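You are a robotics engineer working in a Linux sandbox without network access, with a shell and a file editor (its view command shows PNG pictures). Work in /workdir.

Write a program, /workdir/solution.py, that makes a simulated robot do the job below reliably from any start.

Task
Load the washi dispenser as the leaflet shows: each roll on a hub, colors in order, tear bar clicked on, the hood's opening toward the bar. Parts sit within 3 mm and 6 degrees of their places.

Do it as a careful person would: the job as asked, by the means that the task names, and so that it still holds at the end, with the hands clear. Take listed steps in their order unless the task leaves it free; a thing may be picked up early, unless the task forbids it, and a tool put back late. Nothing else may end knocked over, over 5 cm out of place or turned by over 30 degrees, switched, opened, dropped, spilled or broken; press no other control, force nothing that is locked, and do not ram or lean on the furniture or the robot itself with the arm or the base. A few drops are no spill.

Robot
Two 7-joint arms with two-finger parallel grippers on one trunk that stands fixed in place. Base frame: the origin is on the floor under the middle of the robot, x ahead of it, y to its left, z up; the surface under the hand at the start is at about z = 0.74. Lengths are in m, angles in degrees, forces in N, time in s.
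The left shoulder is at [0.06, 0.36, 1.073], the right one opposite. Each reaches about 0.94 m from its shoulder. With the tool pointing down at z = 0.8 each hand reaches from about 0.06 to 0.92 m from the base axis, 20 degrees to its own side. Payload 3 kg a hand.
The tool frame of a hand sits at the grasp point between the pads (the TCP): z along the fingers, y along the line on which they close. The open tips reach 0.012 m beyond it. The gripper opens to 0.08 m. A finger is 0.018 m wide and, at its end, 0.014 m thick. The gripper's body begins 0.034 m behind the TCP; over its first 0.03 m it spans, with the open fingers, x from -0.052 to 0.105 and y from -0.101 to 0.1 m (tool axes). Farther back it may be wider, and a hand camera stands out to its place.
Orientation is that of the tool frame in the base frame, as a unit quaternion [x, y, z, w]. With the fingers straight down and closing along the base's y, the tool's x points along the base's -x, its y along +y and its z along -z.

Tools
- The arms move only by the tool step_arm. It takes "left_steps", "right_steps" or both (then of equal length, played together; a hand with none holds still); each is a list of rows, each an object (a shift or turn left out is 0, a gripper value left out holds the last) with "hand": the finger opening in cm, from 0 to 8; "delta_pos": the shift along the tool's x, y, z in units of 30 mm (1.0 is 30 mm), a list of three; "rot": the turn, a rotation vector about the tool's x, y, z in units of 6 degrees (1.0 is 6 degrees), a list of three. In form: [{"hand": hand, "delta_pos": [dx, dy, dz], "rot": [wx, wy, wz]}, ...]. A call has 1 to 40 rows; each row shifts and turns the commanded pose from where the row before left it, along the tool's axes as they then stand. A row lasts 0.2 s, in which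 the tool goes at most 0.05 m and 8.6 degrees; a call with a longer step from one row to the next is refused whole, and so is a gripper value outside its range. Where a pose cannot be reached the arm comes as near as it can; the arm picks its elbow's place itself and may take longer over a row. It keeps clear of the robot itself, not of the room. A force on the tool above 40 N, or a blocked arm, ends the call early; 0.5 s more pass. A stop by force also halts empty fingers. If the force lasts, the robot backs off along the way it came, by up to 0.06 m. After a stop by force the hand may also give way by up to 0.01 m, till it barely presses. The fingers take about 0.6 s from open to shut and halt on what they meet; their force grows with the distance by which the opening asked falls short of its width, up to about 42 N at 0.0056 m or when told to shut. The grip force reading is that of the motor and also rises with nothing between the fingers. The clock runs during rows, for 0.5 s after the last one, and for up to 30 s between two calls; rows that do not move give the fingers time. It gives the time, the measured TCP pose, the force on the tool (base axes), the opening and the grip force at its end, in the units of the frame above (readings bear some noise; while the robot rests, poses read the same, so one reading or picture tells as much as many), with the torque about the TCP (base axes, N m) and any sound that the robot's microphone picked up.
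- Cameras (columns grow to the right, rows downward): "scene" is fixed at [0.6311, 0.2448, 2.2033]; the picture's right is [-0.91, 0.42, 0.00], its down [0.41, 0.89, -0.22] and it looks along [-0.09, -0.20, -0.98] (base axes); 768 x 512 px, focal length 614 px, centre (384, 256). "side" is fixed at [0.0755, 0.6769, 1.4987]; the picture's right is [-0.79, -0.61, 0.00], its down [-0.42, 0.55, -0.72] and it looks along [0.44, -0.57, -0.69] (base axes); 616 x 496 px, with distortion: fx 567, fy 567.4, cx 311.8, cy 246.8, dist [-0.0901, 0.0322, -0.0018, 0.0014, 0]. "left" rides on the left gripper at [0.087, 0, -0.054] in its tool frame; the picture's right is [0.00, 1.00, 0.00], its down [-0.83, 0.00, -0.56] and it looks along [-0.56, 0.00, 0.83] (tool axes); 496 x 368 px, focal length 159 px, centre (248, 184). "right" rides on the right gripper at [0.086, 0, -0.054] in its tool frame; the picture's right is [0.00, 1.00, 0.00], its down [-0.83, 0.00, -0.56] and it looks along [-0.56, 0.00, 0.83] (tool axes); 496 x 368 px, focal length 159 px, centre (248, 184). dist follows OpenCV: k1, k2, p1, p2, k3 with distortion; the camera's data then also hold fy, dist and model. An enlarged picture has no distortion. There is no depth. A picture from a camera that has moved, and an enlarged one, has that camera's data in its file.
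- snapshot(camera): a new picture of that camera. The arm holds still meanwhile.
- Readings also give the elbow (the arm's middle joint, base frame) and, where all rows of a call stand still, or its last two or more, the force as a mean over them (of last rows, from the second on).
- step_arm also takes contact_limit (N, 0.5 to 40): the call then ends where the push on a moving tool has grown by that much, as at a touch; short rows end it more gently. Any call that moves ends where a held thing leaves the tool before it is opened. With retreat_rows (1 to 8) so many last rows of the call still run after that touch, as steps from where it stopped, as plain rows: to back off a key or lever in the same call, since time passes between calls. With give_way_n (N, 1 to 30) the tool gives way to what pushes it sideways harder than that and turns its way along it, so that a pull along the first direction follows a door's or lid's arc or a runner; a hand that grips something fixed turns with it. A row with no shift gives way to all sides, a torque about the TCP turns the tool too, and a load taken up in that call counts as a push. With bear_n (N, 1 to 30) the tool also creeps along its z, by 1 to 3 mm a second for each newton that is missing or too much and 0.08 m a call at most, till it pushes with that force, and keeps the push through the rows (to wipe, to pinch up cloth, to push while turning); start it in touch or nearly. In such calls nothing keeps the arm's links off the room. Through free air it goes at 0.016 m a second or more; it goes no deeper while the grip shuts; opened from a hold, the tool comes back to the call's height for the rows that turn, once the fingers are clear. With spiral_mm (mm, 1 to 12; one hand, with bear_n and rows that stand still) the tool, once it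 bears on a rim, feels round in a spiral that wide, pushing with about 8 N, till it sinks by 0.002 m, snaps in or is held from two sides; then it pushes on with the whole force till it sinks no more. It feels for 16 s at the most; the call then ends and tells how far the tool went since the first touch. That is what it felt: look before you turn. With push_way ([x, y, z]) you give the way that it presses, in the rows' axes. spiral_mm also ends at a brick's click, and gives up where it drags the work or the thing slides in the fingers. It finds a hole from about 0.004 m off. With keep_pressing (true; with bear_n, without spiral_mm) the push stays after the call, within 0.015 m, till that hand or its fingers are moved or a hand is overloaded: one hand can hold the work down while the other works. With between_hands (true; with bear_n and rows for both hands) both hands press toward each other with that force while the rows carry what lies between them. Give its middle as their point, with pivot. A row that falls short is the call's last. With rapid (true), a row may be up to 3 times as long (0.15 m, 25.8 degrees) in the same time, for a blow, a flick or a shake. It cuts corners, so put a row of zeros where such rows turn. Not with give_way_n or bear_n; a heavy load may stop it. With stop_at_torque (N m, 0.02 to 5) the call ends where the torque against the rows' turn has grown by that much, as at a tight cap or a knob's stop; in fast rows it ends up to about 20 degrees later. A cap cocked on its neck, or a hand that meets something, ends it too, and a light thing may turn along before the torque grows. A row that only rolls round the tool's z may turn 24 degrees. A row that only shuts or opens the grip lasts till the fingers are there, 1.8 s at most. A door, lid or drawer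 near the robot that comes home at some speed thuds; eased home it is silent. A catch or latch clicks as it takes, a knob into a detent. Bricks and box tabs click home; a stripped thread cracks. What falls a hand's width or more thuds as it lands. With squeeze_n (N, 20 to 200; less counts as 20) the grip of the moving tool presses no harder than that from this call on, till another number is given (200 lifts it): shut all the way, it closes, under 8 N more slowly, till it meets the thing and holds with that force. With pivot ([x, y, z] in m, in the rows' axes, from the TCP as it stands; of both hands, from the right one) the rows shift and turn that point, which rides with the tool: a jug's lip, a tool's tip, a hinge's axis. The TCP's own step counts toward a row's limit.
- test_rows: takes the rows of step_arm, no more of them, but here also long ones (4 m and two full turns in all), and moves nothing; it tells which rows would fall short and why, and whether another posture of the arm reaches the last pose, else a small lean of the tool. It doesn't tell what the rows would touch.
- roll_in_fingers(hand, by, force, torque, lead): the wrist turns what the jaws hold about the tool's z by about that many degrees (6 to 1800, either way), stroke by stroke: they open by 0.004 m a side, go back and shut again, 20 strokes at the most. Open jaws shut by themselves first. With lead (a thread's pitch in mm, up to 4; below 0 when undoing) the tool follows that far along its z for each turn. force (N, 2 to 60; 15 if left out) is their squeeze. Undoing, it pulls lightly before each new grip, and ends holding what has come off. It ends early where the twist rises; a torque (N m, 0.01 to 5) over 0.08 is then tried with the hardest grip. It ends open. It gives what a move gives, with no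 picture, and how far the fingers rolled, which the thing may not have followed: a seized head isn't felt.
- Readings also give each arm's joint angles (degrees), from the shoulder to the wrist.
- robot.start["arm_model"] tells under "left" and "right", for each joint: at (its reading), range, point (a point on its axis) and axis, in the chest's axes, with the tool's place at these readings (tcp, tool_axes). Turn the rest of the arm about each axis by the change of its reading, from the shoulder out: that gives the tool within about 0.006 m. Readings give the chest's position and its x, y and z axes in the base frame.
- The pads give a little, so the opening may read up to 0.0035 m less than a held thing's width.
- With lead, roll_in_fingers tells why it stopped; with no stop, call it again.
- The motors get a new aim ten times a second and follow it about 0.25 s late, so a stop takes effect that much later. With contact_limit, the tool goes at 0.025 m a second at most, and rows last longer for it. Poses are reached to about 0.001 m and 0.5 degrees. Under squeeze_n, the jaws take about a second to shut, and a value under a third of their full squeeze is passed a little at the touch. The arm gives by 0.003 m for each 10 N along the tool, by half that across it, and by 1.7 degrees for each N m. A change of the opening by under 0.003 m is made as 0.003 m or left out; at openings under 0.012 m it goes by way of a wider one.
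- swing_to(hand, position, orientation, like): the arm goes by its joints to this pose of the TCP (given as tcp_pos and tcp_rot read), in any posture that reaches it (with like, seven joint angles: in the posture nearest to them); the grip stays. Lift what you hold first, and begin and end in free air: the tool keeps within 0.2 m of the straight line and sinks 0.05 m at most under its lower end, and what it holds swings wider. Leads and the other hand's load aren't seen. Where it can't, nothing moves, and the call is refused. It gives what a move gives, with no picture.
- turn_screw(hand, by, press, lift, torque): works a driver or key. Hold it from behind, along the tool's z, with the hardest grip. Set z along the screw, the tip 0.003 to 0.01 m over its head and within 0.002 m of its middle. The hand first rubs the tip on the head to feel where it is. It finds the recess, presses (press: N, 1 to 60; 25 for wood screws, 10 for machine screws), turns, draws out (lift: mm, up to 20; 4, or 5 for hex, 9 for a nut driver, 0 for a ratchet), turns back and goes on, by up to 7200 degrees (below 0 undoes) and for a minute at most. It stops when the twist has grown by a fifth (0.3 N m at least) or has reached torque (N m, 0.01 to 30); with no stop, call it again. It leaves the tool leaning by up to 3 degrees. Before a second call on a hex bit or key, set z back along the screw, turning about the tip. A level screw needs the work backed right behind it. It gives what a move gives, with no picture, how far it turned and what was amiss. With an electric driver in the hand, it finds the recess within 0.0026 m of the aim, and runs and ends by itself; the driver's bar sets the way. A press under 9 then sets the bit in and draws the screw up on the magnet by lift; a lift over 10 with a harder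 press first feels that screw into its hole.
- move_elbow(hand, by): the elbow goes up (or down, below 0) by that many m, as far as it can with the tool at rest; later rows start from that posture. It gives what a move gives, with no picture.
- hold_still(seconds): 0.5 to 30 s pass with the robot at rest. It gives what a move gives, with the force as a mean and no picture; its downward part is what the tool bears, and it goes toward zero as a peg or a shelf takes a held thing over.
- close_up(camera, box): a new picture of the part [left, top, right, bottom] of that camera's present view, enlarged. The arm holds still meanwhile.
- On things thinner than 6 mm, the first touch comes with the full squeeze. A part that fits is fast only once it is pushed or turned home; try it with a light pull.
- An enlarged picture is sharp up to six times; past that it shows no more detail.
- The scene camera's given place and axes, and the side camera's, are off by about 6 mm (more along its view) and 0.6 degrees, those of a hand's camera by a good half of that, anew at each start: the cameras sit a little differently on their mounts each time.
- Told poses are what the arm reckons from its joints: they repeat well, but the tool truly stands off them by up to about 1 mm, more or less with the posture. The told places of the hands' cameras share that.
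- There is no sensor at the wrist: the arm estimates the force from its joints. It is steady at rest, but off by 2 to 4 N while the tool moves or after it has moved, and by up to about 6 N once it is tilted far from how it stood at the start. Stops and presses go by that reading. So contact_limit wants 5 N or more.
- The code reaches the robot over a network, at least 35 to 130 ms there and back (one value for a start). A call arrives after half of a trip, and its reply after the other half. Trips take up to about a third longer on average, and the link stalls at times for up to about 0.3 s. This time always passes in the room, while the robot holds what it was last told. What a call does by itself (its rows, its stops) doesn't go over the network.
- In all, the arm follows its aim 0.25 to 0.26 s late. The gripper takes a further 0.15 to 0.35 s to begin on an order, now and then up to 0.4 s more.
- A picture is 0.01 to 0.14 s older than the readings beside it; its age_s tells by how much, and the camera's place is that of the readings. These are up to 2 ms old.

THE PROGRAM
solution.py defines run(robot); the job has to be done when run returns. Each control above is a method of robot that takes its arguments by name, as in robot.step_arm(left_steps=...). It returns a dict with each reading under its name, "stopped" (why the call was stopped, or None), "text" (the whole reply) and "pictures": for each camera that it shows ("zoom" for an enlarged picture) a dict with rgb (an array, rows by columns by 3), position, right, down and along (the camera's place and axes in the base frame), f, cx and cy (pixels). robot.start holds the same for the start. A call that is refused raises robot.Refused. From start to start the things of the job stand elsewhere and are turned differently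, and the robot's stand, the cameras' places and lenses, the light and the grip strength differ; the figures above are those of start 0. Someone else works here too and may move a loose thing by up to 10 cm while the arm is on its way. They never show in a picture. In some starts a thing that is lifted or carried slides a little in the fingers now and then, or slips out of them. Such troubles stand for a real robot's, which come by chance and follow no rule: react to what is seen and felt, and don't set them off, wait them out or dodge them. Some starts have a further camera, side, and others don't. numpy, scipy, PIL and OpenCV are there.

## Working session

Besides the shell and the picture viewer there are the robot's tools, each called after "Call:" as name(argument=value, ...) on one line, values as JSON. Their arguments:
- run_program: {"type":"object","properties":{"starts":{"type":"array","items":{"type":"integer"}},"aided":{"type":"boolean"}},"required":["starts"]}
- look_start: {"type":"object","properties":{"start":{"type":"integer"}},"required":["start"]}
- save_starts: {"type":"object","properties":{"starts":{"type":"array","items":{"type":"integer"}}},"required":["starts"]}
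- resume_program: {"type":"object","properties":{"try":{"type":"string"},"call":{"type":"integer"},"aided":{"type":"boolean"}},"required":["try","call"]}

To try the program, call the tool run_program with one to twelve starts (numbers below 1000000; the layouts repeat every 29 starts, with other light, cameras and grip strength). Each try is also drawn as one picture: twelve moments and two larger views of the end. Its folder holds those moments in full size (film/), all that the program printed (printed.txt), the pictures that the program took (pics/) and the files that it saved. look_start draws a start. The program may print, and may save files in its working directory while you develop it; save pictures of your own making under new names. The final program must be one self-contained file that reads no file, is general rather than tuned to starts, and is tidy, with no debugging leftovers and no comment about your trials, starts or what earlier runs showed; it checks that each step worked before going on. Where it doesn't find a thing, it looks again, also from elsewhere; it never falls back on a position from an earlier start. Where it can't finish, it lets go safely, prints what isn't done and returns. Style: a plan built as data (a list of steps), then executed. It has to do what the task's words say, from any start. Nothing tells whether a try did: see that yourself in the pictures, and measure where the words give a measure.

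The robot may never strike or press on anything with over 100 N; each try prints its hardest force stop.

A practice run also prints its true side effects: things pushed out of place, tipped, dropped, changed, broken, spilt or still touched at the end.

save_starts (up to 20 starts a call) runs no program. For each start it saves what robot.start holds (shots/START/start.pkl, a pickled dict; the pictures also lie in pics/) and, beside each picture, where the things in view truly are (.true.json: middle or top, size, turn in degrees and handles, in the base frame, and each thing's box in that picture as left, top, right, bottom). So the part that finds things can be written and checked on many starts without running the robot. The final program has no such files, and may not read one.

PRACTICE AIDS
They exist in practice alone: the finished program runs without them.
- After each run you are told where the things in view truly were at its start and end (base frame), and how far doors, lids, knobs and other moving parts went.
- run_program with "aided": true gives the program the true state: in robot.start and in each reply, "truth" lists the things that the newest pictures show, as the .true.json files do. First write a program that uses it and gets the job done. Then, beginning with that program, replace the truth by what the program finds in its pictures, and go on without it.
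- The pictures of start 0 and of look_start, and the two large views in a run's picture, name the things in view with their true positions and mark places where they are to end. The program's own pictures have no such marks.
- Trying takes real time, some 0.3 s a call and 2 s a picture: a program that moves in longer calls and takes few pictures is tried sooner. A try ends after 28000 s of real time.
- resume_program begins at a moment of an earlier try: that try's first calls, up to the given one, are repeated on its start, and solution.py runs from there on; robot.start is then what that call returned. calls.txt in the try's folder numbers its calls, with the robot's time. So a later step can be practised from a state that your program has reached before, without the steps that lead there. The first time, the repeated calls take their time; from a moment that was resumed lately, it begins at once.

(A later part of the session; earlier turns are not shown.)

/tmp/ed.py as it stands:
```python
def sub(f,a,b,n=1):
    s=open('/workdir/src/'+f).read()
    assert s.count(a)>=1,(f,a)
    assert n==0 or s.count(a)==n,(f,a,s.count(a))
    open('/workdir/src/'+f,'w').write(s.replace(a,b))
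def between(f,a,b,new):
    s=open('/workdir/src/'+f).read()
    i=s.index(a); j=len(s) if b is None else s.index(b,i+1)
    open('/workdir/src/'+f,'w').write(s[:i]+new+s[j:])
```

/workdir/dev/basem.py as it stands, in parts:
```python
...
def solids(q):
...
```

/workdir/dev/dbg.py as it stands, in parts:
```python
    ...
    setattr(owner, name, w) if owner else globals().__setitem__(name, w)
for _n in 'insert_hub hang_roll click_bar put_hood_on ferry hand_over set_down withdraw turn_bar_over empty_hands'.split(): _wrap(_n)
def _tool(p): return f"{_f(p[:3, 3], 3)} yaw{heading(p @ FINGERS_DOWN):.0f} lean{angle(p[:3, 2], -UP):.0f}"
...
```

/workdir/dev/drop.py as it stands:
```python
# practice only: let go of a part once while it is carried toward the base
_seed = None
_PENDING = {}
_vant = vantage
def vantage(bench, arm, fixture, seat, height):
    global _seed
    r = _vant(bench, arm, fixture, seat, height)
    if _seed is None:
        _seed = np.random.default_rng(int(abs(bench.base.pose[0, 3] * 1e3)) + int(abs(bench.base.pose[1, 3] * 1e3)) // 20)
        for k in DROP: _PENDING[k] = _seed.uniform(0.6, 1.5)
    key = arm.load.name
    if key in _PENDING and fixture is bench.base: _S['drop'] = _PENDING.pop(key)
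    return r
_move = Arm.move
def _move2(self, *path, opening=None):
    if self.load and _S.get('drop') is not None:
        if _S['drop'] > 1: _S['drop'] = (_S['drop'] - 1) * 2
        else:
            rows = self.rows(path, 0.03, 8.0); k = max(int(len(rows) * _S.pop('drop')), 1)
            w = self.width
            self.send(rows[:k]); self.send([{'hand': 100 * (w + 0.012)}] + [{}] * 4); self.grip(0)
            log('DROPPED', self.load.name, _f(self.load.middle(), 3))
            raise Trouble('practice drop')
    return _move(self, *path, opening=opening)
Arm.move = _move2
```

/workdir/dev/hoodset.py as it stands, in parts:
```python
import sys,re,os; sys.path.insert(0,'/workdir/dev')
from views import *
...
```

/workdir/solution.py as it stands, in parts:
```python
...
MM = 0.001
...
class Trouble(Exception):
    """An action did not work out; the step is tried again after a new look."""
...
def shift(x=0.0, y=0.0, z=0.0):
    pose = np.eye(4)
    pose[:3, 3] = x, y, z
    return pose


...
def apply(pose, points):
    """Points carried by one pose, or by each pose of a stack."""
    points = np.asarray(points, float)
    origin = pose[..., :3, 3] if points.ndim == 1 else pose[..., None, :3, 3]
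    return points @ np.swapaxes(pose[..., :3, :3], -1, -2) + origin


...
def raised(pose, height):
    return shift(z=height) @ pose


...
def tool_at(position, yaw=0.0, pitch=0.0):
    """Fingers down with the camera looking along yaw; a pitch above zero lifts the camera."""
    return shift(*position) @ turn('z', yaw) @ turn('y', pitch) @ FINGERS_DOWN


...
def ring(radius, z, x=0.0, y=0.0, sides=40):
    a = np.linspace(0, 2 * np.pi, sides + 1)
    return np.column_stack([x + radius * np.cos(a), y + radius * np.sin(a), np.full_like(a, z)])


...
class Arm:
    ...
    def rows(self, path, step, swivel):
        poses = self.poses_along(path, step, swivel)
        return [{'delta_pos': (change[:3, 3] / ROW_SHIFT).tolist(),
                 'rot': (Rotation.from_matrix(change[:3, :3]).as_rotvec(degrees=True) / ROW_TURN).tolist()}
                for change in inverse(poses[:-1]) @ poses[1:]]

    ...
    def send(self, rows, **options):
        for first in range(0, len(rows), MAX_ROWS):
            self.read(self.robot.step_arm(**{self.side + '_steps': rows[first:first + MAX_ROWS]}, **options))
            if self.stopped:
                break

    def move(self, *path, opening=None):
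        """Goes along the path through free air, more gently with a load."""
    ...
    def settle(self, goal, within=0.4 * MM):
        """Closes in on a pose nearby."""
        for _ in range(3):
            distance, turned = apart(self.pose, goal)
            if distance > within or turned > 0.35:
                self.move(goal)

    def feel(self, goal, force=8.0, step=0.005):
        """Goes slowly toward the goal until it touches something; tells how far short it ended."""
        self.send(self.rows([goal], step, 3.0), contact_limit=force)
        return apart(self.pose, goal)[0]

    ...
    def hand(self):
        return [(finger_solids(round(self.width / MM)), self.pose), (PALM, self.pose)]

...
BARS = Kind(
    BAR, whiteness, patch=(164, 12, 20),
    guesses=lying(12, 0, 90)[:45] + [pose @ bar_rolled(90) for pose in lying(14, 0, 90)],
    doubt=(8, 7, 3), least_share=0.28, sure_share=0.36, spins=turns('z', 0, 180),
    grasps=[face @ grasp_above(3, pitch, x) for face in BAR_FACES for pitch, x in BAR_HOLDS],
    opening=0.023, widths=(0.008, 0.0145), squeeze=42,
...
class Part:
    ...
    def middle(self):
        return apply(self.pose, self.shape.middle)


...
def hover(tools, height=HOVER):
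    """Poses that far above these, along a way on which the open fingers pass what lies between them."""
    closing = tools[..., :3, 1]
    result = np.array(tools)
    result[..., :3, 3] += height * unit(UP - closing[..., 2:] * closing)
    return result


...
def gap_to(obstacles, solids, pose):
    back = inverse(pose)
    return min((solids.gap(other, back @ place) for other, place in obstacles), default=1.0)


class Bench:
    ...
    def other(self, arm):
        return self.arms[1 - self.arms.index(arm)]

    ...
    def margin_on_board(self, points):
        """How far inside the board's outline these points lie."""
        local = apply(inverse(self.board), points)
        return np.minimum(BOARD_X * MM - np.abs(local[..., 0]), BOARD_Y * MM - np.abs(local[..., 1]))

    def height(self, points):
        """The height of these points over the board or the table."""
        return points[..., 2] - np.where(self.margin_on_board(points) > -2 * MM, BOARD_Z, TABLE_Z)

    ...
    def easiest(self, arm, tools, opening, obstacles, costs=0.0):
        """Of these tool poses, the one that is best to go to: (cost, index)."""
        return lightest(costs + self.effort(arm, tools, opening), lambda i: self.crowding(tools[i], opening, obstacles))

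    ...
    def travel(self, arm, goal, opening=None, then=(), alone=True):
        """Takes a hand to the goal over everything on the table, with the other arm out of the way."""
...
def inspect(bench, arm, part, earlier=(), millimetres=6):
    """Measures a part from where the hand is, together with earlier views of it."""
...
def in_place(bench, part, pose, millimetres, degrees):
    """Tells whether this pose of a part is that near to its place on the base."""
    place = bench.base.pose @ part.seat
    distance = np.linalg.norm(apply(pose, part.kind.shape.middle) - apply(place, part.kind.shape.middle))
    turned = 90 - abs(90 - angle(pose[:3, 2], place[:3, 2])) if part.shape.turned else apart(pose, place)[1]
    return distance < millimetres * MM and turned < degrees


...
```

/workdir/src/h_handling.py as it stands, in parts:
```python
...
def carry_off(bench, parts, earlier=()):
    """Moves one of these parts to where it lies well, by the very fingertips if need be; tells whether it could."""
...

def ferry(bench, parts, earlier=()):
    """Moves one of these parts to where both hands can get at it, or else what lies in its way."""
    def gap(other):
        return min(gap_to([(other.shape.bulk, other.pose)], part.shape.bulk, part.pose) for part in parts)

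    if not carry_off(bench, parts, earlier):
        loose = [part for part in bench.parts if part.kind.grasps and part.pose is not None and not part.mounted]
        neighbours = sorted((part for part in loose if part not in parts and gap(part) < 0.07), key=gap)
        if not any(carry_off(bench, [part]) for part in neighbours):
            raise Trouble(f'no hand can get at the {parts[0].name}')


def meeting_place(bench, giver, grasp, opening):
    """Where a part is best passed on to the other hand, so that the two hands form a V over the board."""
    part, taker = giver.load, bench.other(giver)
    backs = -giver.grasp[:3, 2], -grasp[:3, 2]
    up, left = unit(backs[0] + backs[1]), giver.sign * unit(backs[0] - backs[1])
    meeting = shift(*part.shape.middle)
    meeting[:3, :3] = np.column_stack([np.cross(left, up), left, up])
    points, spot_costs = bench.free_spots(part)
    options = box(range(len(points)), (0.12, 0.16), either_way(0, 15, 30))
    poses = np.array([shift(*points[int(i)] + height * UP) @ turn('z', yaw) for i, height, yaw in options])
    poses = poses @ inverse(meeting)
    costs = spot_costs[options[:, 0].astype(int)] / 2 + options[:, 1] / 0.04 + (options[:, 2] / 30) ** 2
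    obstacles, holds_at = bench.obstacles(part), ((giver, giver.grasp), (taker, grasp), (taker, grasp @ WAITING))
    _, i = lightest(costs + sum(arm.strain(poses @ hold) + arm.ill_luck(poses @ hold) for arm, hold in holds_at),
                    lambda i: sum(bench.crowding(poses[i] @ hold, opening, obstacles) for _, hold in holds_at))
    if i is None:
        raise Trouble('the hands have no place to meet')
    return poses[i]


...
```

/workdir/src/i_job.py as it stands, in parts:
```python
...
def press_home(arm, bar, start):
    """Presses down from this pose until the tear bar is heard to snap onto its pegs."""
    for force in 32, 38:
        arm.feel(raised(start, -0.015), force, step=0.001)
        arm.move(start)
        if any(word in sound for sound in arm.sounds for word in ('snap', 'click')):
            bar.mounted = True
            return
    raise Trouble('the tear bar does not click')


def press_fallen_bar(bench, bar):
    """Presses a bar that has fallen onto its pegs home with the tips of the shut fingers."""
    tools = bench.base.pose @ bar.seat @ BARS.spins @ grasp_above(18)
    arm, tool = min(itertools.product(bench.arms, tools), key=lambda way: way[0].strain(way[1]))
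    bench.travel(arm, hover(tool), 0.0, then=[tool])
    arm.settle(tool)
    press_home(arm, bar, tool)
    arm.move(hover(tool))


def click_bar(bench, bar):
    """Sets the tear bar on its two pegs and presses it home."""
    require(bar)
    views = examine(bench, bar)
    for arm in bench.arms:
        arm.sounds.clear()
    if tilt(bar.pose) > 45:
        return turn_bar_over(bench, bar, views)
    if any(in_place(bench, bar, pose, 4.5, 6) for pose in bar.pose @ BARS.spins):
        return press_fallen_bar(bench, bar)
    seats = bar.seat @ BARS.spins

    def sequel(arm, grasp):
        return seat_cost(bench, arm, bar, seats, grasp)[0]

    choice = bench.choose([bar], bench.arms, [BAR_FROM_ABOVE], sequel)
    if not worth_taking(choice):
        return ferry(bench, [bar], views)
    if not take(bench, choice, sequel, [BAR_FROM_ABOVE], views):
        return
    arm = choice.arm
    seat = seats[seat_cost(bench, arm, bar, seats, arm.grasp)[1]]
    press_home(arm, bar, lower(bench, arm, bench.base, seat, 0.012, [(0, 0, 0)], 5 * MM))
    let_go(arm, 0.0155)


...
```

```bash
cd /workdir; cat > /tmp/e.py <<'EOF'
import sys; sys.path.insert(0,'/workdir/dev')
from ed import *
between('h_handling.py', 'def ferry(bench', 'def meeting_place', '''def poise_over(bench, part):
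    """Brings the tips of one hand's shut fingers just over the top of a part; gives that hand."""
    top = apply(part.pose, part.shape.solids.corners)[:, 2].max()
    tools = np.array([tool_at([*part.middle()[:2], top + 0.017], yaw) for yaw in range(0, 360, 15)])
    ways = [(*bench.easiest(arm, tools, 0, bench.obstacles(part)), arm) for arm in bench.arms]
    _, i, arm = min(ways, key=lambda way: way[0])
    if i is None:
        raise Trouble(f'no hand can get at the {part.name}')
    bench.travel(arm, hover(tools[i]), 0.0, then=[tools[i]])
    inspect(bench, arm, part)
    arm.settle(shift(*(part.middle() - tools[i][:3, 3])[:2]) @ tools[i])
    return arm


def drag_clear(bench, part):
    """Slides a part that the fingers can't get round into the open, under their tips."""
    obstacles, corners = bench.obstacles(part), apply(part.pose, part.shape.solids.corners)
    if bench.height(corners).min() > 4 * MM:
        raise Trouble(f'no hand can get at the {part.name}')

    def room(way):
        gaps = [gap_to(obstacles, part.shape.bulk, shift(*way * share) @ part.pose) for share in (0.25, 0.5, 1)]
        return sum(gaps) + min(bench.margin_on_board(corners + way).min(), 0)

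    way, arm = max(ring(0.05, 0, sides=12), key=room), poise_over(bench, part)
    above = arm.pose
    arm.feel(raised(above, -0.012), 6, step=0.002)
    arm.send(arm.rows([shift(*way) @ arm.pose], 0.004, 3.0), bear_n=6)
    arm.move(hover(arm.pose), opening=part.kind.opening)
    part.pose = shift(*way) @ part.pose
    inspect(bench, arm, part, millimetres=10)


def ferry(bench, parts, earlier=()):
    """Moves one of these parts to where both hands can get at it, or else what lies in its way."""
    def gap(other):
        return min(gap_to([(other.shape.bulk, other.pose)], part.shape.bulk, part.pose) for part in parts)

    if not carry_off(bench, parts, earlier):
        loose = [part for part in bench.parts if part.kind.grasps and part.pose is not None and not part.mounted]
        near = min(0.07, gap(bench.base) + 0.02)
        neighbours = sorted((part for part in loose if part not in parts and gap(part) < near), key=gap)
        if not any(carry_off(bench, [part]) for part in neighbours):
            drag_clear(bench, parts[0])


''')
sub('h_handling.py', """    above = arm.pose
    arm.feel(raised(above, -0.012), 6, step=0.002)
""", """    arm.feel(raised(arm.pose, -0.012), 6, step=0.002)
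""")
between('i_job.py', 'def press_fallen_bar', 'def click_bar', '')
sub('i_job.py', """        return press_fallen_bar(bench, bar)
""", """        arm = poise_over(bench, bar)
        press_home(arm, bar, arm.pose)
        return arm.move(hover(arm.pose))
""")
sub('i_job.py', """    if any(in_place(bench, bar, pose, 4.5, 6) for pose in bar.pose @ BARS.spins):
""", """    if any(in_place(bench, bar, pose, 4.5, 6) for pose in bar.pose @ BARS.spins):  # fallen onto its pegs
""")
sub('i_job.py', "arm.feel(raised(start, -0.015), force, step=0.001)", "arm.feel(raised(start, -0.02), force, step=0.001)")
sub('../dev/dbg.py', "turn_bar_over empty_hands'", "turn_bar_over empty_hands drag_clear poise_over'")
EOF
python /tmp/e.py; dev/build.sh; (echo "DROP=['tear bar','hood']"; cat dev/drop.py) >> solution.py; grep -n "STOP" -m5 runs/026_start83/log.txt; sed -n '/> click_bar/,/> put_hood/p' runs/026_start83/log.txt | cut -c1-170
```

```text
2088 solution.py
200:  456 c363 v79     STOP stopped in row 3 (right hand): the held thing left the tool; the commanded pose is now the measured one
332:  755 c590 v123    STOP stopped in row 3 (right hand): the force on the tool changed by as much as was asked; the commanded pose now lies on the row's line, as far along as t
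334:  759 c591 v123    STOP stopped in row 17 (right hand): the force on the tool changed by as much as was asked; the commanded pose now lies on the row's line, as far along as 
  716 c561 v117  > click_bar tear bar
  721 c563 v117    travel r (0.803,-0.411,0.871) yaw-21 lean0 J(22,56,-39,73,36,63,1)
  727 c566 v118    travel r (0.820,-0.417,0.874) yaw159 lean12 J(5,46,-11,83,6,40,-165)
  727 c567 v119   examine BAR:0.66 tear bar BAR (0.825,-0.419,0.762) t5 y68.8 err(0.7,-1.8,-0.3) T5 Y-111.0 holes 0.93 [3s]
  727 c567 v119   choose tear bar right cost 0.6 (0.825,-0.418,0.771) yaw69 lean5
  734 c569 v119   travel r (0.822,-0.417,0.826) yaw69 lean5 J(14,60,-27,66,22,58,-81)
  734 c570 v120   inspect BAR:0.55 tear bar BAR (0.825,-0.419,0.762) t5 y68.7 err(0.5,-1.9,-0.3) T5 Y-111.0
  734 c570 v120   choose tear bar right cost 0.7 (0.825,-0.418,0.771) yaw69 lean5
  740 c574 v120   feel short 0.5
  742 c576 v120   vantage (-20,20,0)
  746 c578 v120   travel r (0.625,-0.141,0.822) yaw90 lean0 J(41,33,-20,114,19,36,-82)
  746 c579 v121   track BASE:0.39 base BASE (0.681,-0.162,0.773) t0 y-89.9 err(0.4,-1.6,0.4) T0 Y-90.0
  748 c581 v121   travel r (0.644,-0.163,0.822) yaw90 lean0 J(38,34,-19,112,18,37,-84)
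  748 c582 v122   measure_load BAR:0.57 w10.8 held(-1.2,-0.2,15.7) ax(1,-1,-57) tear bar BAR (0.644,-0.161,0.813) t1 y90.1 err(0.2,-1.4,1.7) T0 Y-90.0
  751 c586 v123   measure_load BAR:0.52 w10.8 held(-1.3,0.0,15.7) ax(1,-0,-57) tear bar BAR (0.643,-0.161,0.793) t1 y89.9 err(0.4,-1.3,1.1) T1 Y-90.0
  755 c590 v123    STOP stopped in row 3 (right hand): the force on the tool changed by as much as was asked; the commanded pose now lies on the row's line, as far along 
  755 c590 v123   feel short 2.9
  759 c591 v123    STOP stopped in row 17 (right hand): the force on the tool changed by as much as was asked; the commanded pose now lies on the row's line, as far along
  759 c591 v123    SOUND heard: snap
  759 c591 v123   feel short 16.6
  763 c594 v123  > put_hood_on hood
```

Call:
run_program(starts=[85,86,87,88,89,90,91,92], aided=true)

```text
start 85: the program ran to its end; ended at 1323 s after 985 calls; force stops 0; side effects: none; picture: runs/028_start85/film.png
truly, at the start (base frame, m): dispenser base middle [0.612, 0.05, 0.773], turned -90.0 degrees; tape hub middle [0.778, -0.142, 0.755], turned -92.0 degrees; wide washi roll middle [0.49, 0.406, 0.757], turned -86.0 degrees; tape hub middle [0.562, -0.291, 0.763], turned 12.0 degrees; wide washi roll middle [0.516, 0.321, 0.757], turned -150.0 degrees; tape hub middle [0.483, -0.361, 0.755], turned 13.0 degrees; wide washi roll middle [0.641, 0.211, 0.757], turned 141.0 degrees; tape hub middle [0.481, -0.033, 0.763], turned 31.0 degrees; wide washi roll middle [0.469, 0.085, 0.757], turned 9.0 degrees; tape hub middle [0.462, -0.188, 0.763], turned -31.0 degrees; wide washi roll middle [0.714, 0.124, 0.757], turned 32.0 degrees; dispenser hood middle [0.755, 0.365, 0.783], turned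 -163.0 degrees; tear bar middle [0.648, -0.22, 0.762], turned -62.0 degrees; dispenser board middle [0.6, 0.05, 0.749], turned -90.0 degrees
truly, at the end (base frame, m): dispenser base middle [0.615, 0.05, 0.773], turned -90.0 degrees; tape hub middle [0.633, -0.015, 0.801], turned 4.0 degrees; wide washi roll middle [0.623, 0.118, 0.788], turned -180.0 degrees; tape hub middle [0.623, 0.082, 0.789], turned -179.0 degrees; wide washi roll middle [0.623, 0.084, 0.788], turned -180.0 degrees; tape hub middle [0.623, 0.017, 0.789], turned 0.0 degrees; wide washi roll middle [0.623, 0.05, 0.788], turned 0.0 degrees; tape hub middle [0.623, 0.114, 0.789], turned 0.0 degrees; wide washi roll middle [0.623, 0.017, 0.788], turned 1.0 degrees; tape hub middle [0.623, 0.05, 0.789], turned 0.0 degrees; wide washi roll middle [0.633, -0.012, 0.8], turned -175.0 degrees; dispenser hood middle [0.755, 0.365, 0.783], turned -163.0 degrees; tear bar middle [0.511, 0.249, 0.755], turned -60.0 degrees; burnisher middle [0.485, -0.64, 0.752], turned -86.0 degrees; caddy middle [0.635, -0.68, 0.757], turned -90.0 degrees
put a hub into roll 4: the right arm did not get where it was sent (stopped in row 16 (right hand): the held thing left the tool; 
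click the tear bar on: practice drop
click the tear bar on: the tear bar is not where it was
click the tear bar on: the tear bar is not where it was
Not done: click the tear bar on; put the hood on

start 86: the program ran to its end; ended at 1667 s after 1550 calls; force stops 0; side effects: none; picture: runs/028_start86/film.png
truly, at the start (base frame, m): dispenser base middle [0.652, -0.073, 0.773], turned -89.0 degrees; tape hub middle [0.739, 0.026, 0.763], turned 104.0 degrees; wide washi roll middle [0.778, -0.073, 0.757], turned -22.0 degrees; tape hub middle [0.539, -0.421, 0.763], turned 90.0 degrees; wide washi roll middle [0.484, -0.091, 0.755], turned 12.0 degrees; tape hub middle [0.669, -0.404, 0.763], turned 87.0 degrees; wide washi roll middle [0.57, 0.169, 0.757], turned 58.0 degrees; tape hub middle [0.632, -0.243, 0.763], turned 96.0 degrees; wide washi roll middle [0.522, 0.269, 0.757], turned -57.0 degrees; tape hub middle [0.507, -0.36, 0.763], turned 48.0 degrees; wide washi roll middle [0.569, -0.144, 0.757], turned -173.0 degrees; dispenser hood middle [0.78, 0.287, 0.781], turned 138.0 degrees; tear bar middle [0.757, -0.373, 0.755], turned -78.0 degrees; dispenser board middle [0.64, -0.073, 0.749], turned -89.0 degrees
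truly, at the end (base frame, m): dispenser base middle [0.652, -0.073, 0.773], turned -89.0 degrees; tape hub middle [0.659, -0.041, 0.789], turned -179.0 degrees; wide washi roll middle [0.659, -0.008, 0.788], turned 1.0 degrees; tape hub middle [0.661, -0.106, 0.789], turned -179.0 degrees; wide washi roll middle [0.659, -0.041, 0.788], turned -179.0 degrees; tape hub middle [0.66, -0.009, 0.789], turned -179.0 degrees; wide washi roll middle [0.661, -0.074, 0.788], turned 1.0 degrees; tape hub middle [0.662, -0.139, 0.789], turned 1.0 degrees; wide washi roll middle [0.661, -0.106, 0.788], turned 1.0 degrees; tape hub middle [0.661, -0.074, 0.789], turned 1.0 degrees; wide washi roll middle [0.662, -0.139, 0.788], turned 1.0 degrees; dispenser hood middle [0.659, -0.09, 0.815], turned -88.0 degrees; tear bar middle [0.615, -0.074, 0.781], turned -89.0 degrees; burnisher middle [0.535, -0.79, 0.752], turned -86.0 degrees; caddy middle [0.685, -0.83, 0.757], turned -90.0 degrees
click the tear bar on: practice drop
click the tear bar on: the tear bar is not where it was
click the tear bar on: the tear bar is not where it was
put the hood on: practice drop
Not done: put the hood on

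start 87: the program ran to its end; ended at 1554 s after 1304 calls; force stops 0; side effects: none; picture: runs/028_start87/film.png
truly, at the start (base frame, m): dispenser base middle [0.509, 0.015, 0.773], turned 153.0 degrees; tape hub middle [0.518, 0.221, 0.763], turned 37.0 degrees; wide washi roll middle [0.453, 0.153, 0.757], turned 3.0 degrees; tape hub middle [0.429, -0.326, 0.763], turned -22.0 degrees; wide washi roll middle [0.443, 0.322, 0.757], turned -46.0 degrees; tape hub middle [0.655, -0.189, 0.763], turned 115.0 degrees; wide washi roll middle [0.664, 0.243, 0.757], turned 114.0 degrees; tape hub middle [0.55, -0.106, 0.763], turned -123.0 degrees; wide washi roll middle [0.421, 0.399, 0.757], turned 2.0 degrees; tape hub middle [0.487, -0.342, 0.754], turned 74.0 degrees; wide washi roll middle [0.487, 0.433, 0.756], turned 12.0 degrees; dispenser hood middle [0.704, 0.358, 0.783], turned 16.0 degrees; tear bar middle [0.609, -0.287, 0.755], turned 174.0 degrees; dispenser board middle [0.553, 0.049, 0.749], turned -89.0 degrees; dispenser leaflet middle [0.864, 0.051, 0.873], turned -87.0 degrees
truly, at the end (base frame, m): dispenser base middle [0.508, 0.014, 0.773], turned 153.0 degrees; tape hub middle [0.562, -0.023, 0.789], turned -117.0 degrees; wide washi roll middle [0.562, -0.023, 0.788], turned -117.0 degrees; tape hub middle [0.505, 0.006, 0.789], turned 63.0 degrees; wide washi roll middle [0.533, -0.007, 0.788], turned -117.0 degrees; tape hub middle [0.446, 0.036, 0.789], turned 63.0 degrees; wide washi roll middle [0.504, 0.006, 0.788], turned -117.0 degrees; tape hub middle [0.533, -0.007, 0.789], turned -117.0 degrees; wide washi roll middle [0.475, 0.021, 0.788], turned 63.0 degrees; tape hub middle [0.475,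 0.021, 0.789], turned -117.0 degrees; wide washi roll middle [0.446, 0.036, 0.788], turned 63.0 degrees; dispenser hood middle [0.505, 0.007, 0.797], turned 153.0 degrees; tear bar middle [0.525, 0.047, 0.781], turned 153.0 degrees; caddy middle [0.585, -0.68, 0.757], turned -90.0 degrees; burnisher middle [0.435, -0.64, 0.752], turned -86.0 degrees
put a hub into roll 1: the fingers missed the hub
put a hub into roll 4: the hub is not where it was
click the tear bar on: practice drop
put the hood on: practice drop
Not done: put the hood on

start 88: the program ran to its end; ended at 1601 s after 1367 calls; force stops 0; side effects: none; picture: runs/028_start88/film.png
truly, at the start (base frame, m): dispenser base middle [0.484, 0.036, 0.773], turned 175.0 degrees; tape hub middle [0.634, 0.075, 0.763], turned -39.0 degrees; wide washi roll middle [0.507, 0.232, 0.757], turned -70.0 degrees; tape hub middle [0.533, -0.265, 0.763], turned -103.0 degrees; wide washi roll middle [0.372, 0.358, 0.757], turned -94.0 degrees; tape hub middle [0.37, -0.345, 0.754], turned -54.0 degrees; wide washi roll middle [0.667, 0.178, 0.753], turned 81.0 degrees; tape hub middle [0.633, -0.005, 0.763], turned 53.0 degrees; wide washi roll middle [0.488, 0.408, 0.757], turned -68.0 degrees; tape hub middle [0.399, -0.295, 0.763], turned 79.0 degrees; wide washi roll middle [0.342, 0.217, 0.755], turned -48.0 degrees; dispenser hood middle [0.59, 0.295, 0.785], turned -90.0 degrees; tear bar middle [0.605, -0.218, 0.76], turned -85.0 degrees; dispenser leaflet middle [0.809, 0.037, 0.873], turned -88.0 degrees; dispenser board middle [0.5, 0.05, 0.749], turned -90.0 degrees
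truly, at the end (base frame, m): dispenser base middle [0.484, 0.035, 0.773], turned 175.0 degrees; tape hub middle [0.548, 0.022, 0.789], turned 85.0 degrees; wide washi roll middle [0.547, 0.022, 0.788], turned 85.0 degrees; tape hub middle [0.482, 0.027, 0.789], turned -94.0 degrees; wide washi roll middle [0.514, 0.025, 0.788], turned -95.0 degrees; tape hub middle [0.45, 0.03, 0.789], turned 85.0 degrees; wide washi roll middle [0.482, 0.027, 0.788], turned -94.0 degrees; tape hub middle [0.515, 0.025, 0.789], turned 85.0 degrees; wide washi roll middle [0.45, 0.03, 0.788], turned 85.0 degrees; tape hub middle [0.417, 0.032, 0.789], turned -95.0 degrees; wide washi roll middle [0.417, 0.032, 0.788], turned 85.0 degrees; dispenser hood middle [0.483, 0.027, 0.797], turned 176.0 degrees; tear bar middle [0.486, 0.072, 0.781], turned -5.0 degrees; caddy middle [0.535, -0.68, 0.757], turned -90.0 degrees; burnisher middle [0.385, -0.64, 0.752], turned -86.0 degrees
click the tear bar on: practice drop
click the tear bar on: the tear bar is not where it was
put the hood on: practice drop
put the hood on: the hood is not in sight
Not done: put the hood on

start 89: the program ran to its end; ended at 1021 s after 738 calls; force stops 0; side effects: none; picture: runs/028_start89/film.png
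truly, at the start (base frame, m): dispenser base middle [0.57, 0.029, 0.773], turned 138.0 degrees; tape hub middle [0.439, -0.354, 0.755], turned 13.0 degrees; wide washi roll middle [0.728, -0.012, 0.757], turned -57.0 degrees; tape hub middle [0.625, -0.208, 0.763], turned -121.0 degrees; wide washi roll middle [0.756, 0.156, 0.755], turned 38.0 degrees; tape hub middle [0.555, -0.266, 0.763], turned 116.0 degrees; wide washi roll middle [0.435, 0.3, 0.753], turned 112.0 degrees; tape hub middle [0.534, -0.134, 0.763], turned 20.0 degrees; wide washi roll middle [0.513, 0.438, 0.755], turned -121.0 degrees; tape hub middle [0.721, -0.177, 0.763], turned 172.0 degrees; wide washi roll middle [0.543, 0.246, 0.757], turned 159.0 degrees; dispenser hood middle [0.66, 0.293, 0.785], turned 81.0 degrees; tear bar middle [0.68, -0.195, 0.763], turned -90.0 degrees; dispenser board middle [0.6, 0.05, 0.749], turned -90.0 degrees
truly, at the end (base frame, m): dispenser base middle [0.57, 0.029, 0.773], turned 138.0 degrees; tape hub middle [0.516, 0.067, 0.789], turned -132.0 degrees; wide washi roll middle [0.613, -0.02, 0.788], turned -132.0 degrees; tape hub middle [0.589, 0.002, 0.789], turned -132.0 degrees; wide washi roll middle [0.589, 0.002, 0.788], turned 48.0 degrees; tape hub middle [0.565, 0.022, 0.789], turned 48.0 degrees; wide washi roll middle [0.565, 0.023, 0.788], turned -132.0 degrees; tape hub middle [0.541, 0.045, 0.789], turned 48.0 degrees; wide washi roll middle [0.541, 0.045, 0.788], turned 48.0 degrees; tape hub middle [0.613, -0.02, 0.789], turned -132.0 degrees; wide washi roll middle [0.516, 0.067, 0.788], turned 48.0 degrees; dispenser hood middle [0.564, 0.023, 0.797], turned 138.0 degrees; tear bar middle [0.595, 0.057, 0.781], turned -42.0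 degrees; burnisher middle [0.485, -0.64, 0.752], turned -86.0 degrees; caddy middle [0.635, -0.68, 0.757], turned -90.0 degrees
click the tear bar on: practice drop
put the hood on: practice drop
The dispenser is loaded.

start 90: the program ran to its end; ended at 1203 s after 919 calls; force stops 0; side effects: none; picture: runs/028_start90/film.png
truly, at the start (base frame, m): dispenser base middle [0.475, -0.162, 0.773], turned -174.0 degrees; tape hub middle [0.617, -0.258, 0.763], turned -174.0 degrees; wide washi roll middle [0.54, 0.112, 0.757], turned -133.0 degrees; tape hub middle [0.533, -0.449, 0.763], turned -141.0 degrees; wide washi roll middle [0.345, 0.082, 0.756], turned -37.0 degrees; tape hub middle [0.439, -0.507, 0.755], turned -131.0 degrees; wide washi roll middle [0.367, -0.027, 0.757], turned -176.0 degrees; tape hub middle [0.317, -0.306, 0.754], turned -88.0 degrees; wide washi roll middle [0.385, 0.232, 0.757], turned 89.0 degrees; tape hub middle [0.442, -0.372, 0.763], turned -151.0 degrees; wide washi roll middle [0.655, 0.104, 0.756], turned -48.0 degrees; dispenser hood middle [0.522, 0.267, 0.785], turned 163.0 degrees; tear bar middle [0.381, -0.492, 0.756], turned -100.0 degrees; dispenser board middle [0.5, -0.1, 0.749], turned -90.0 degrees; dispenser leaflet middle [0.812, -0.114, 0.873], turned -92.0 degrees; burnisher middle [0.385, -0.79, 0.752], turned -86.0 degrees
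truly, at the end (base frame, m): dispenser base middle [0.475, -0.162, 0.773], turned -174.0 degrees; tape hub middle [0.541, -0.163, 0.789], turned -84.0 degrees; wide washi roll middle [0.54, -0.163, 0.788], turned -85.0 degrees; tape hub middle [0.508, -0.167, 0.789], turned -84.0 degrees; wide washi roll middle [0.508, -0.167, 0.788], turned 96.0 degrees; tape hub middle [0.444, -0.174, 0.789], turned -84.0 degrees; wide washi roll middle [0.476, -0.17, 0.788], turned 95.0 degrees; tape hub middle [0.412, -0.176, 0.789], turned 96.0 degrees; wide washi roll middle [0.443, -0.174, 0.788], turned -84.0 degrees; tape hub middle [0.476, -0.17, 0.789], turned -85.0 degrees; wide washi roll middle [0.411, -0.176, 0.788], turned 96.0 degrees; dispenser hood middle [0.581, 0.037, 0.779], turned 157.0 degrees; tear bar middle [0.472, -0.125, 0.781], turned 6.0 degrees; caddy middle [0.535, -0.83, 0.757], turned -90.0 degrees; burnisher middle [0.385, -0.79, 0.752], turned -86.0 degrees
click the tear bar on: practice drop
put the hood on: practice drop
put the hood on: the fingers missed the hood
put the hood on: the fingers missed the hood
Not done: put the hood on

start 91: the program ran to its end; ended at 1044 s after 793 calls; force stops 0; side effects: none; picture: runs/028_start91/film.png
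truly, at the start (base frame, m): dispenser base middle [0.568, -0.021, 0.773], turned -90.0 degrees; tape hub middle [0.654, -0.138, 0.763], turned 179.0 degrees; wide washi roll middle [0.471, -0.094, 0.757], turned -37.0 degrees; tape hub middle [0.515, -0.381, 0.763], turned 6.0 degrees; wide washi roll middle [0.393, 0.294, 0.754], turned 172.0 degrees; tape hub middle [0.455, -0.311, 0.763], turned -23.0 degrees; wide washi roll middle [0.566, 0.297, 0.757], turned -59.0 degrees; tape hub middle [0.555, -0.189, 0.763], turned 94.0 degrees; wide washi roll middle [0.472, 0.349, 0.757], turned 82.0 degrees; tape hub middle [0.581, -0.386, 0.763], turned 16.0 degrees; wide washi roll middle [0.666, 0.0, 0.757], turned -144.0 degrees; dispenser hood middle [0.678, 0.312, 0.784], turned -79.0 degrees; tear bar middle [0.579, -0.32, 0.762], turned -14.0 degrees; dispenser board middle [0.556, -0.021, 0.749], turned -90.0 degrees; dispenser leaflet middle [0.867, -0.073, 0.873], turned -83.0 degrees; burnisher middle [0.435, -0.69, 0.752], turned -86.0 degrees
truly, at the end (base frame, m): dispenser base middle [0.568, -0.021, 0.773], turned -90.0 degrees; tape hub middle [0.576, 0.011, 0.789], turned -180.0 degrees; wide washi roll middle [0.576, 0.044, 0.788], turned 0.0 degrees; tape hub middle [0.576, -0.053, 0.789], turned 0.0 degrees; wide washi roll middle [0.576, 0.011, 0.788], turned 0.0 degrees; tape hub middle [0.575, -0.086, 0.789], turned 0.0 degrees; wide washi roll middle [0.576, -0.022, 0.788], turned -1.0 degrees; tape hub middle [0.576, 0.044, 0.789], turned -180.0 degrees; wide washi roll middle [0.576, -0.054, 0.788], turned 0.0 degrees; tape hub middle [0.576, -0.022, 0.789], turned 0.0 degrees; wide washi roll middle [0.575, -0.087, 0.788], turned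 180.0 degrees; dispenser hood middle [0.576, -0.022, 0.797], turned -90.0 degrees; tear bar middle [0.531, -0.021, 0.781], turned 90.0 degrees; caddy middle [0.585, -0.73, 0.757], turned -90.0 degrees; burnisher middle [0.435, -0.69, 0.752], turned -86.0 degrees
click the tear bar on: practice drop
put the hood on: practice drop
The dispenser is loaded.

start 92: the program ran to its end; ended at 1202 s after 1055 calls; force stops 0; side effects: wd hood on the floor; picture: runs/028_start92/film.png
truly, at the start (base frame, m): dispenser base middle [0.606, 0.162, 0.773], turned 103.0 degrees; tape hub middle [0.478, 0.105, 0.763], turned -46.0 degrees; wide washi roll middle [0.441, 0.348, 0.755], turned 10.0 degrees; tape hub middle [0.731, -0.127, 0.763], turned 95.0 degrees; wide washi roll middle [0.763, 0.2, 0.754], turned 2.0 degrees; tape hub middle [0.481, -0.296, 0.754], turned 103.0 degrees; wide washi roll middle [0.484, 0.18, 0.757], turned -18.0 degrees; tape hub middle [0.487, -0.113, 0.763], turned -12.0 degrees; wide washi roll middle [0.562, 0.354, 0.757], turned -171.0 degrees; tape hub middle [0.581, -0.257, 0.763], turned -132.0 degrees; wide washi roll middle [0.571, 0.443, 0.757], turned 104.0 degrees; dispenser hood middle [0.716, 0.386, 0.785], turned 59.0 degrees; tear bar middle [0.68, -0.145, 0.763], turned -90.0 degrees; dispenser board middle [0.6, 0.1, 0.749], turned -90.0 degrees; dispenser leaflet middle [0.916, 0.115, 0.873], turned -89.0 degrees
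truly, at the end (base frame, m): dispenser base middle [0.606, 0.162, 0.773], turned 103.0 degrees; tape hub middle [0.612, 0.097, 0.789], turned -168.0 degrees; wide washi roll middle [0.612, 0.098, 0.788], turned 12.0 degrees; tape hub middle [0.605, 0.129, 0.789], turned 13.0 degrees; wide washi roll middle [0.604, 0.129, 0.788], turned 13.0 degrees; tape hub middle [0.591, 0.193, 0.789], turned -168.0 degrees; wide washi roll middle [0.598, 0.161, 0.788], turned 13.0 degrees; tape hub middle [0.584, 0.224, 0.789], turned 13.0 degrees; wide washi roll middle [0.591, 0.193, 0.788], turned -168.0 degrees; tape hub middle [0.598, 0.16, 0.789], turned 13.0 degrees; wide washi roll middle [0.584, 0.224, 0.788], turned -168.0 degrees; dispenser hood middle [0.621, 0.17, 0.03], turned 85.0 degrees; tear bar middle [0.642, 0.17, 0.781], turned -77.0 degrees; burnisher middle [0.485, -0.59, 0.752], turned -86.0 degrees; caddy middle [0.635, -0.63, 0.757], turned -90.0 degrees
click the tear bar on: practice drop
put the hood on: practice drop
put the hood on: the hood is not in sight
put the hood on: the hood is not in sight
Not done: put the hood on
```

```bash
cd /workdir; f() { grep -v -E "unwind|test_rows|^        |travel [lr] |  ! |withdraw" runs/028_start$1/log.txt; }; echo == 85; f 85 | sed -n '/DROPPED/,$p' | head -48 | cut -c1-160; echo == 87; f 87 | sed -n '/DROPPED hood/,$p' | head -34 | cut -c1-160
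```

```text
== 85
  791 c622 v127    DROPPED tear bar (0.581,-0.010,0.860)
  791 c622 v127  PRINT click the tear bar on: practice drop
  893 c705 v196  survey 
  893 c705 v196  > click_bar tear bar
  907 c713 v198  PRINT click the tear bar on: the tear bar is not where it was
  923 c726 v205  survey 
  923 c726 v205  > click_bar tear bar
  940 c734 v207  PRINT click the tear bar on: the tear bar is not where it was
  999 c785 v248  survey 
  999 c785 v248  > click_bar tear bar
 1016 c793 v250   examine BAR:0.37 tear bar BAR (0.589,-0.009,0.768) t122 y88.7 err(-0.8,-0.6,0.5) T151 Y-90.0 holes 0.64 [4s]
 1016 c793 v250   > turn_bar_over tear bar
 1016 c793 v250    choose none
 1016 c793 v250    > ferry
 1016 c793 v250     choose none
 1016 c793 v250     choose tear bar right cost 18.5 (0.582,-0.063,0.783) yaw-91 lean32
 1025 c796 v251  PRINT click the tear bar on: the tear bar is not where it was
 1081 c841 v286  survey 
 1081 c841 v286  > click_bar tear bar
 1097 c849 v288   examine BAR:0.55 tear bar BAR (0.591,-0.009,0.771) t28 y90.2 err(1.3,-0.7,2.8) T151 Y-90.0 holes 0.96 [4s]
 1097 c849 v288   choose none
 1097 c849 v288   > ferry
 1097 c849 v288    choose tear bar right cost 13.9 (0.597,-0.065,0.781) yaw83 lean31
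 1097 c849 v288    choose tear bar right cost 13.3 (0.598,-0.066,0.784) yaw83 lean31
 1106 c852 v289    inspect BAR:0.51 tear bar BAR (0.591,-0.009,0.771) t29 y90.1 err(1.4,-0.7,2.6) T151 Y-90.0
 1106 c852 v289    choose tear bar right cost 14.2 (0.598,-0.066,0.784) yaw83 lean32
 1112 c856 v289    feel short 0.7
 1116 c861 v289    > set_down right
 1121 c864 v290     measure_load BAR:0.37 w10.7 held(-48.4,-0.1,41.1) ax(-24,-1,-52) tear bar BAR (0.553,0.230,0.802) t9 y-14.4 err(4.4,-4.8,14.8) T162 Y167.0
 1125 c866 v290      STOP stopped in row 9 (right hand): the force on the tool changed by as much as was asked; the commanded pose now lies on the row's line, a
 1125 c866 v290     feel short 6.4
 1127 c869 v291     inspect BAR:0.56 tear bar BAR (0.552,0.230,0.757) t0 y-15.3 err(1.6,-1.8,2.3) T180 Y165.0
 1127 c869 v291  > click_bar tear bar
 1142 c877 v293   examine BAR:0.67 tear bar BAR (0.550,0.232,0.755) t180 y-15.2 err(0.2,0.4,-0.2) T180 Y165.0 holes 0.98 [4s]
 1142 c877 v293   > turn_bar_over tear bar
 1142 c877 v293    choose tear bar right cost 0.1 (0.521,0.240,0.766) yaw165 lean0
 1156 c882 v294    inspect BAR:0.51 tear bar BAR (0.550,0.232,0.755) t180 y-15.2 err(0.2,0.4,-0.2) T180 Y165.0
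 1156 c882 v294    choose tear bar right cost 0.1 (0.521,0.240,0.767) yaw165 lean0
 1161 c886 v294    feel short 0.8
 1164 c889 v294    > hand_over right
 1172 c892 v295     measure_load BAR:0.69 w10.9 held(30.5,0.2,6.5) ax(-2,0,57) tear bar BAR (0.530,0.231,0.872) t135 y-1.2 err(0.3,-1.2,0.7) T134 Y-2.0
 1180 c899 v296     feel short 0.7
 1184 c903 v296    > set_down left
 1194 c908 v297     measure_load BAR:0.63 w11.3 held(-29.4,-4.8,10.2) ax(1,57,0) tear bar BAR (0.512,0.209,0.811) t90 y-119.4 err(1.6,0.2,0.6) T91 Y-120.0
 1198 c910 v297      STOP stopped in row 9 (left hand): the force on the tool changed by as much as was asked; the commanded pose now lies on the row's line, as
 1198 c910 v297     feel short 1.5
 1200 c913 v298     inspect BAR:0.60 tear bar BAR (0.512,0.210,0.755) t88 y-120.9 err(0.7,1.1,0.3) T90 Y-121.0
 1200 c913 v298  > click_bar tear bar
== 87
  950 c727 v170    DROPPED hood (0.504,0.007,0.877)
  950 c727 v170  PRINT put the hood on: practice drop
 1000 c780 v209  survey 
 1000 c780 v209  > put_hood_on hood
 1000 c780 v209  PRINT put the hood on: the hood is not in sight
 1084 c853 v266  survey 
 1084 c853 v266  > put_hood_on hood
 1084 c853 v266  PRINT put the hood on: the hood is not in sight
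 1162 c925 v322  survey 
 1162 c925 v322  > put_hood_on hood
 1162 c925 v322  PRINT put the hood on: the hood is not in sight
 1242 c997 v378  survey 
 1242 c997 v378  > put_hood_on hood
 1242 c997 v378  PRINT put the hood on: the hood is not in sight
 1319 c1072 v437  survey 
 1319 c1072 v437  > put_hood_on hood
 1319 c1072 v437  PRINT put the hood on: the hood is not in sight
 1382 c1147 v496  survey 
 1382 c1147 v496  > put_hood_on hood
 1382 c1147 v496  PRINT put the hood on: the hood is not in sight
 1452 c1222 v555  survey 
 1452 c1222 v555  > put_hood_on hood
 1452 c1222 v555  PRINT put the hood on: the hood is not in sight
 1534 c1299 v616  survey 
 1554 c1304 v616  PRINT Not done: put the hood on
 1554 c1304 v616  END cpu 568
```

```bash
cd /workdir; for f in $(grep -l "held thing left" runs/0[12]*/log.txt); do awk -v f=$f '/inspect|vantage|feel short|> set_down|> hand_over|measure_load|travel/{p3=p2;p2=p1;p1=$0} /STOP.*held thing left/{ if (k ~ /hood|bar/) {print f; print "   " substr(p2,1,130); print "   " substr(p1,1,130); print "   " substr($0,1,70)} } /> (put_hood|click_bar|insert_hub|hang_roll)/{k=$0}' $f; done 2>/dev/null | head -60;  f() { grep -v -E "unwind|test_rows|^        |travel [lr] |  ! |withdraw" runs/028_start$1/log.txt; }; for s in 92 90 86; do echo == $s; f $s | grep -B4 -A22 'DROPPED hood' | cut -c1-160; done
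```

```text
runs/019_start17/log.txt
     952 c722 v190    travel l (0.612,0.159,0.833) yaw165 lean0 J(-35,48,57,115,-56,49,-140)
     952 c723 v191    measure_load HOOD:0.36 w11.6 held(1.2,-0.0,84.8) ax(-3,-0,-57) hood HOOD (0.612,0.160,0.784) t4 y-14.5 err(2.9,
     955 c725 v191   STOP stopped in row 4 (left hand): the held thing le
runs/020_start17/log.txt
    1086 c762 v187   inspect HOOD:0.33 hood HOOD (0.742,0.253,0.785) t1 y-80.1 err(0.2,0.1,-0.1) T0 Y-80.0
    1091 c766 v187   feel short 0.4
    1098 c771 v187    STOP stopped in row 17 (left hand): the held thing 
runs/020_start17/log.txt
    1136 c793 v195   inspect HOOD:0.44 hood HOOD (0.642,0.214,0.785) t1 y174.8 err(0.2,-0.1,0.0) T0 Y175.0
    1142 c797 v195   feel short 0.4
    1144 c799 v195   STOP stopped in row 2 (left hand): the held thing le
runs/021_start52/log.txt
     784 c561 v105   inspect HOOD:0.48 hood HOOD (0.801,0.262,0.783) t5 y-152.0 err(0.2,0.0,0.1) T5 Y-152.0
     790 c565 v105   feel short 0.3
     794 c569 v105    STOP stopped in row 4 (left hand): the held thing l
runs/022_start60/log.txt
     809 c620 v141   feel short 0.5
     811 c622 v141   vantage (-40,-80,0)
     813 c624 v141    STOP stopped in row 6 (left hand): the held thing l
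runs/022_start73/log.txt
     744 c560 v113   feel short 0.3
     747 c562 v113   vantage (-40,-80,0)
     748 c564 v113    STOP stopped in row 4 (left hand): the held thing l
== 92
  892 c675 v157   feel short 0.7
  896 c680 v157   vantage (-80,-40,0)
  900 c683 v158   track BASE:0.41 base BASE (0.606,0.162,0.773) t0 y102.5 err(-0.3,0.2,0.4) T0 Y103.0
  903 c686 v158    SOUND heard: thud
  904 c687 v158    DROPPED hood (0.571,0.147,0.877)
  904 c687 v158  PRINT put the hood on: practice drop
  945 c740 v197  survey 
  945 c740 v197  > put_hood_on hood
  945 c740 v197  PRINT put the hood on: the hood is not in sight
  975 c781 v226  survey 
  975 c781 v226  > put_hood_on hood
  975 c781 v226  PRINT put the hood on: the hood is not in sight
 1010 c830 v263  survey 
 1010 c830 v263  > put_hood_on hood
 1010 c830 v263  PRINT put the hood on: the hood is not in sight
 1052 c881 v302  survey 
 1052 c881 v302  > put_hood_on hood
 1052 c881 v302  PRINT put the hood on: the hood is not in sight
 1083 c920 v329  survey 
 1083 c920 v329  > put_hood_on hood
 1083 c920 v329  PRINT put the hood on: the hood is not in sight
 1119 c969 v366  survey 
 1119 c969 v366  > put_hood_on hood
 1119 c969 v366  PRINT put the hood on: the hood is not in sight
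 1160 c1012 v397  survey 
 1160 c1012 v397  > put_hood_on hood
 1160 c1012 v397  PRINT put the hood on: the hood is not in sight
== 90
  841 c655 v176   inspect HOOD:0.36 hood HOOD (0.522,0.267,0.785) t0 y162.9 err(-0.3,-0.1,-0.1) T0 Y163.0
  841 c655 v176   choose hood left cost 0.5 (0.521,0.267,0.820) yaw-17 lean0
  845 c658 v176   feel short 0.5
  847 c660 v176   vantage (40,-80,0)
  854 c664 v176    DROPPED hood (0.518,-0.134,0.868)
  854 c664 v176  PRINT put the hood on: practice drop
  862 c689 v195  survey 
  862 c689 v195  > put_hood_on hood
  885 c697 v197   examine HOOD:0.26 hood HOOD (0.585,0.044,0.788) t2 y-19.6 err(3.5,7.0,9.2) T90 Y160.0 (-0.17,-0.04,-0.79,-0.38)
  885 c697 v197   choose hood left cost 0.7 (0.586,0.044,0.823) yaw-20 lean2
  891 c700 v198   inspect HOOD:0.26 hood HOOD (0.584,0.045,0.788) t1 y-19.9 err(2.9,7.8,9.2) T90 Y160.0
  891 c700 v198   choose hood left cost 0.8 (0.584,0.045,0.823) yaw-20 lean1
  896 c704 v198   feel short 0.6
  899 c708 v198  PRINT put the hood on: the fingers missed the hood
  908 c719 v203  survey 
  908 c719 v203  > put_hood_on hood
  932 c733 v207   examine  hood HOOD (0.584,0.046,0.788) t1 y-19.5 err(3.1,8.6,9.3) T90 Y160.0 (-0.01,-0.18,-0.09,-0.17)
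  932 c733 v207   choose hood right cost 1.1 (0.584,0.046,0.824) yaw161 lean1
  942 c738 v208   inspect HOOD:0.23 hood HOOD (0.584,0.045,0.788) t1 y-19.8 err(2.8,8.2,9.2) T90 Y160.0
  942 c738 v208   choose hood right cost 1.1 (0.584,0.046,0.823) yaw160 lean1
  948 c742 v208   feel short 0.4
  949 c743 v208  PRINT put the hood on: the fingers missed the hood
  963 c754 v213  survey 
  963 c754 v213  > put_hood_on hood
  979 c762 v215   examine HOOD:0.27 hood HOOD (0.584,0.045,0.788) t0 y-20.0 err(2.7,7.7,8.9) T90 Y160.0 (-0.06,-0.11,-0.56,-0.31)
  979 c762 v215   choose hood left cost 3.4 (0.585,0.044,0.825) yaw-20 lean15
  984 c765 v216   inspect HOOD:0.29 hood HOOD (0.584,0.045,0.788) t0 y-20.0 err(2.8,7.8,9.1) T90 Y160.0
== 86
  990 c732 v196   choose hood left cost 7.4 (0.785,0.291,0.817) yaw-44 lean17
  996 c736 v196   feel short 0.8
 1001 c741 v196   vantage (80,40,0)
 1007 c744 v197   track BASE:0.42 base BASE (0.652,-0.073,0.773) t0 y-89.2 err(0.3,-0.2,0.4) T0 Y-89.0
 1012 c748 v197    DROPPED hood (0.660,-0.073,0.877)
 1012 c748 v197  PRINT put the hood on: practice drop
 1087 c849 v284  survey 
 1087 c849 v284  > put_hood_on hood
 1087 c849 v284  PRINT put the hood on: the hood is not in sight
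 1165 c944 v367  survey 
 1165 c944 v367  > put_hood_on hood
 1165 c944 v367  PRINT put the hood on: the hood is not in sight
 1250 c1045 v456  survey 
 1250 c1045 v456  > put_hood_on hood
 1250 c1045 v456  PRINT put the hood on: the hood is not in sight
 1327 c1143 v542  survey 
 1327 c1143 v542  > put_hood_on hood
 1327 c1143 v542  PRINT put the hood on: the hood is not in sight
 1393 c1242 v629  survey 
 1393 c1242 v629  > put_hood_on hood
 1393 c1242 v629  PRINT put the hood on: the hood is not in sight
 1474 c1350 v725  survey 
 1474 c1350 v725  > put_hood_on hood
 1474 c1350 v725  PRINT put the hood on: the hood is not in sight
 1566 c1450 v813  survey 
 1566 c1450 v813  > put_hood_on hood
 1566 c1450 v813  PRINT put the hood on: the hood is not in sight
```

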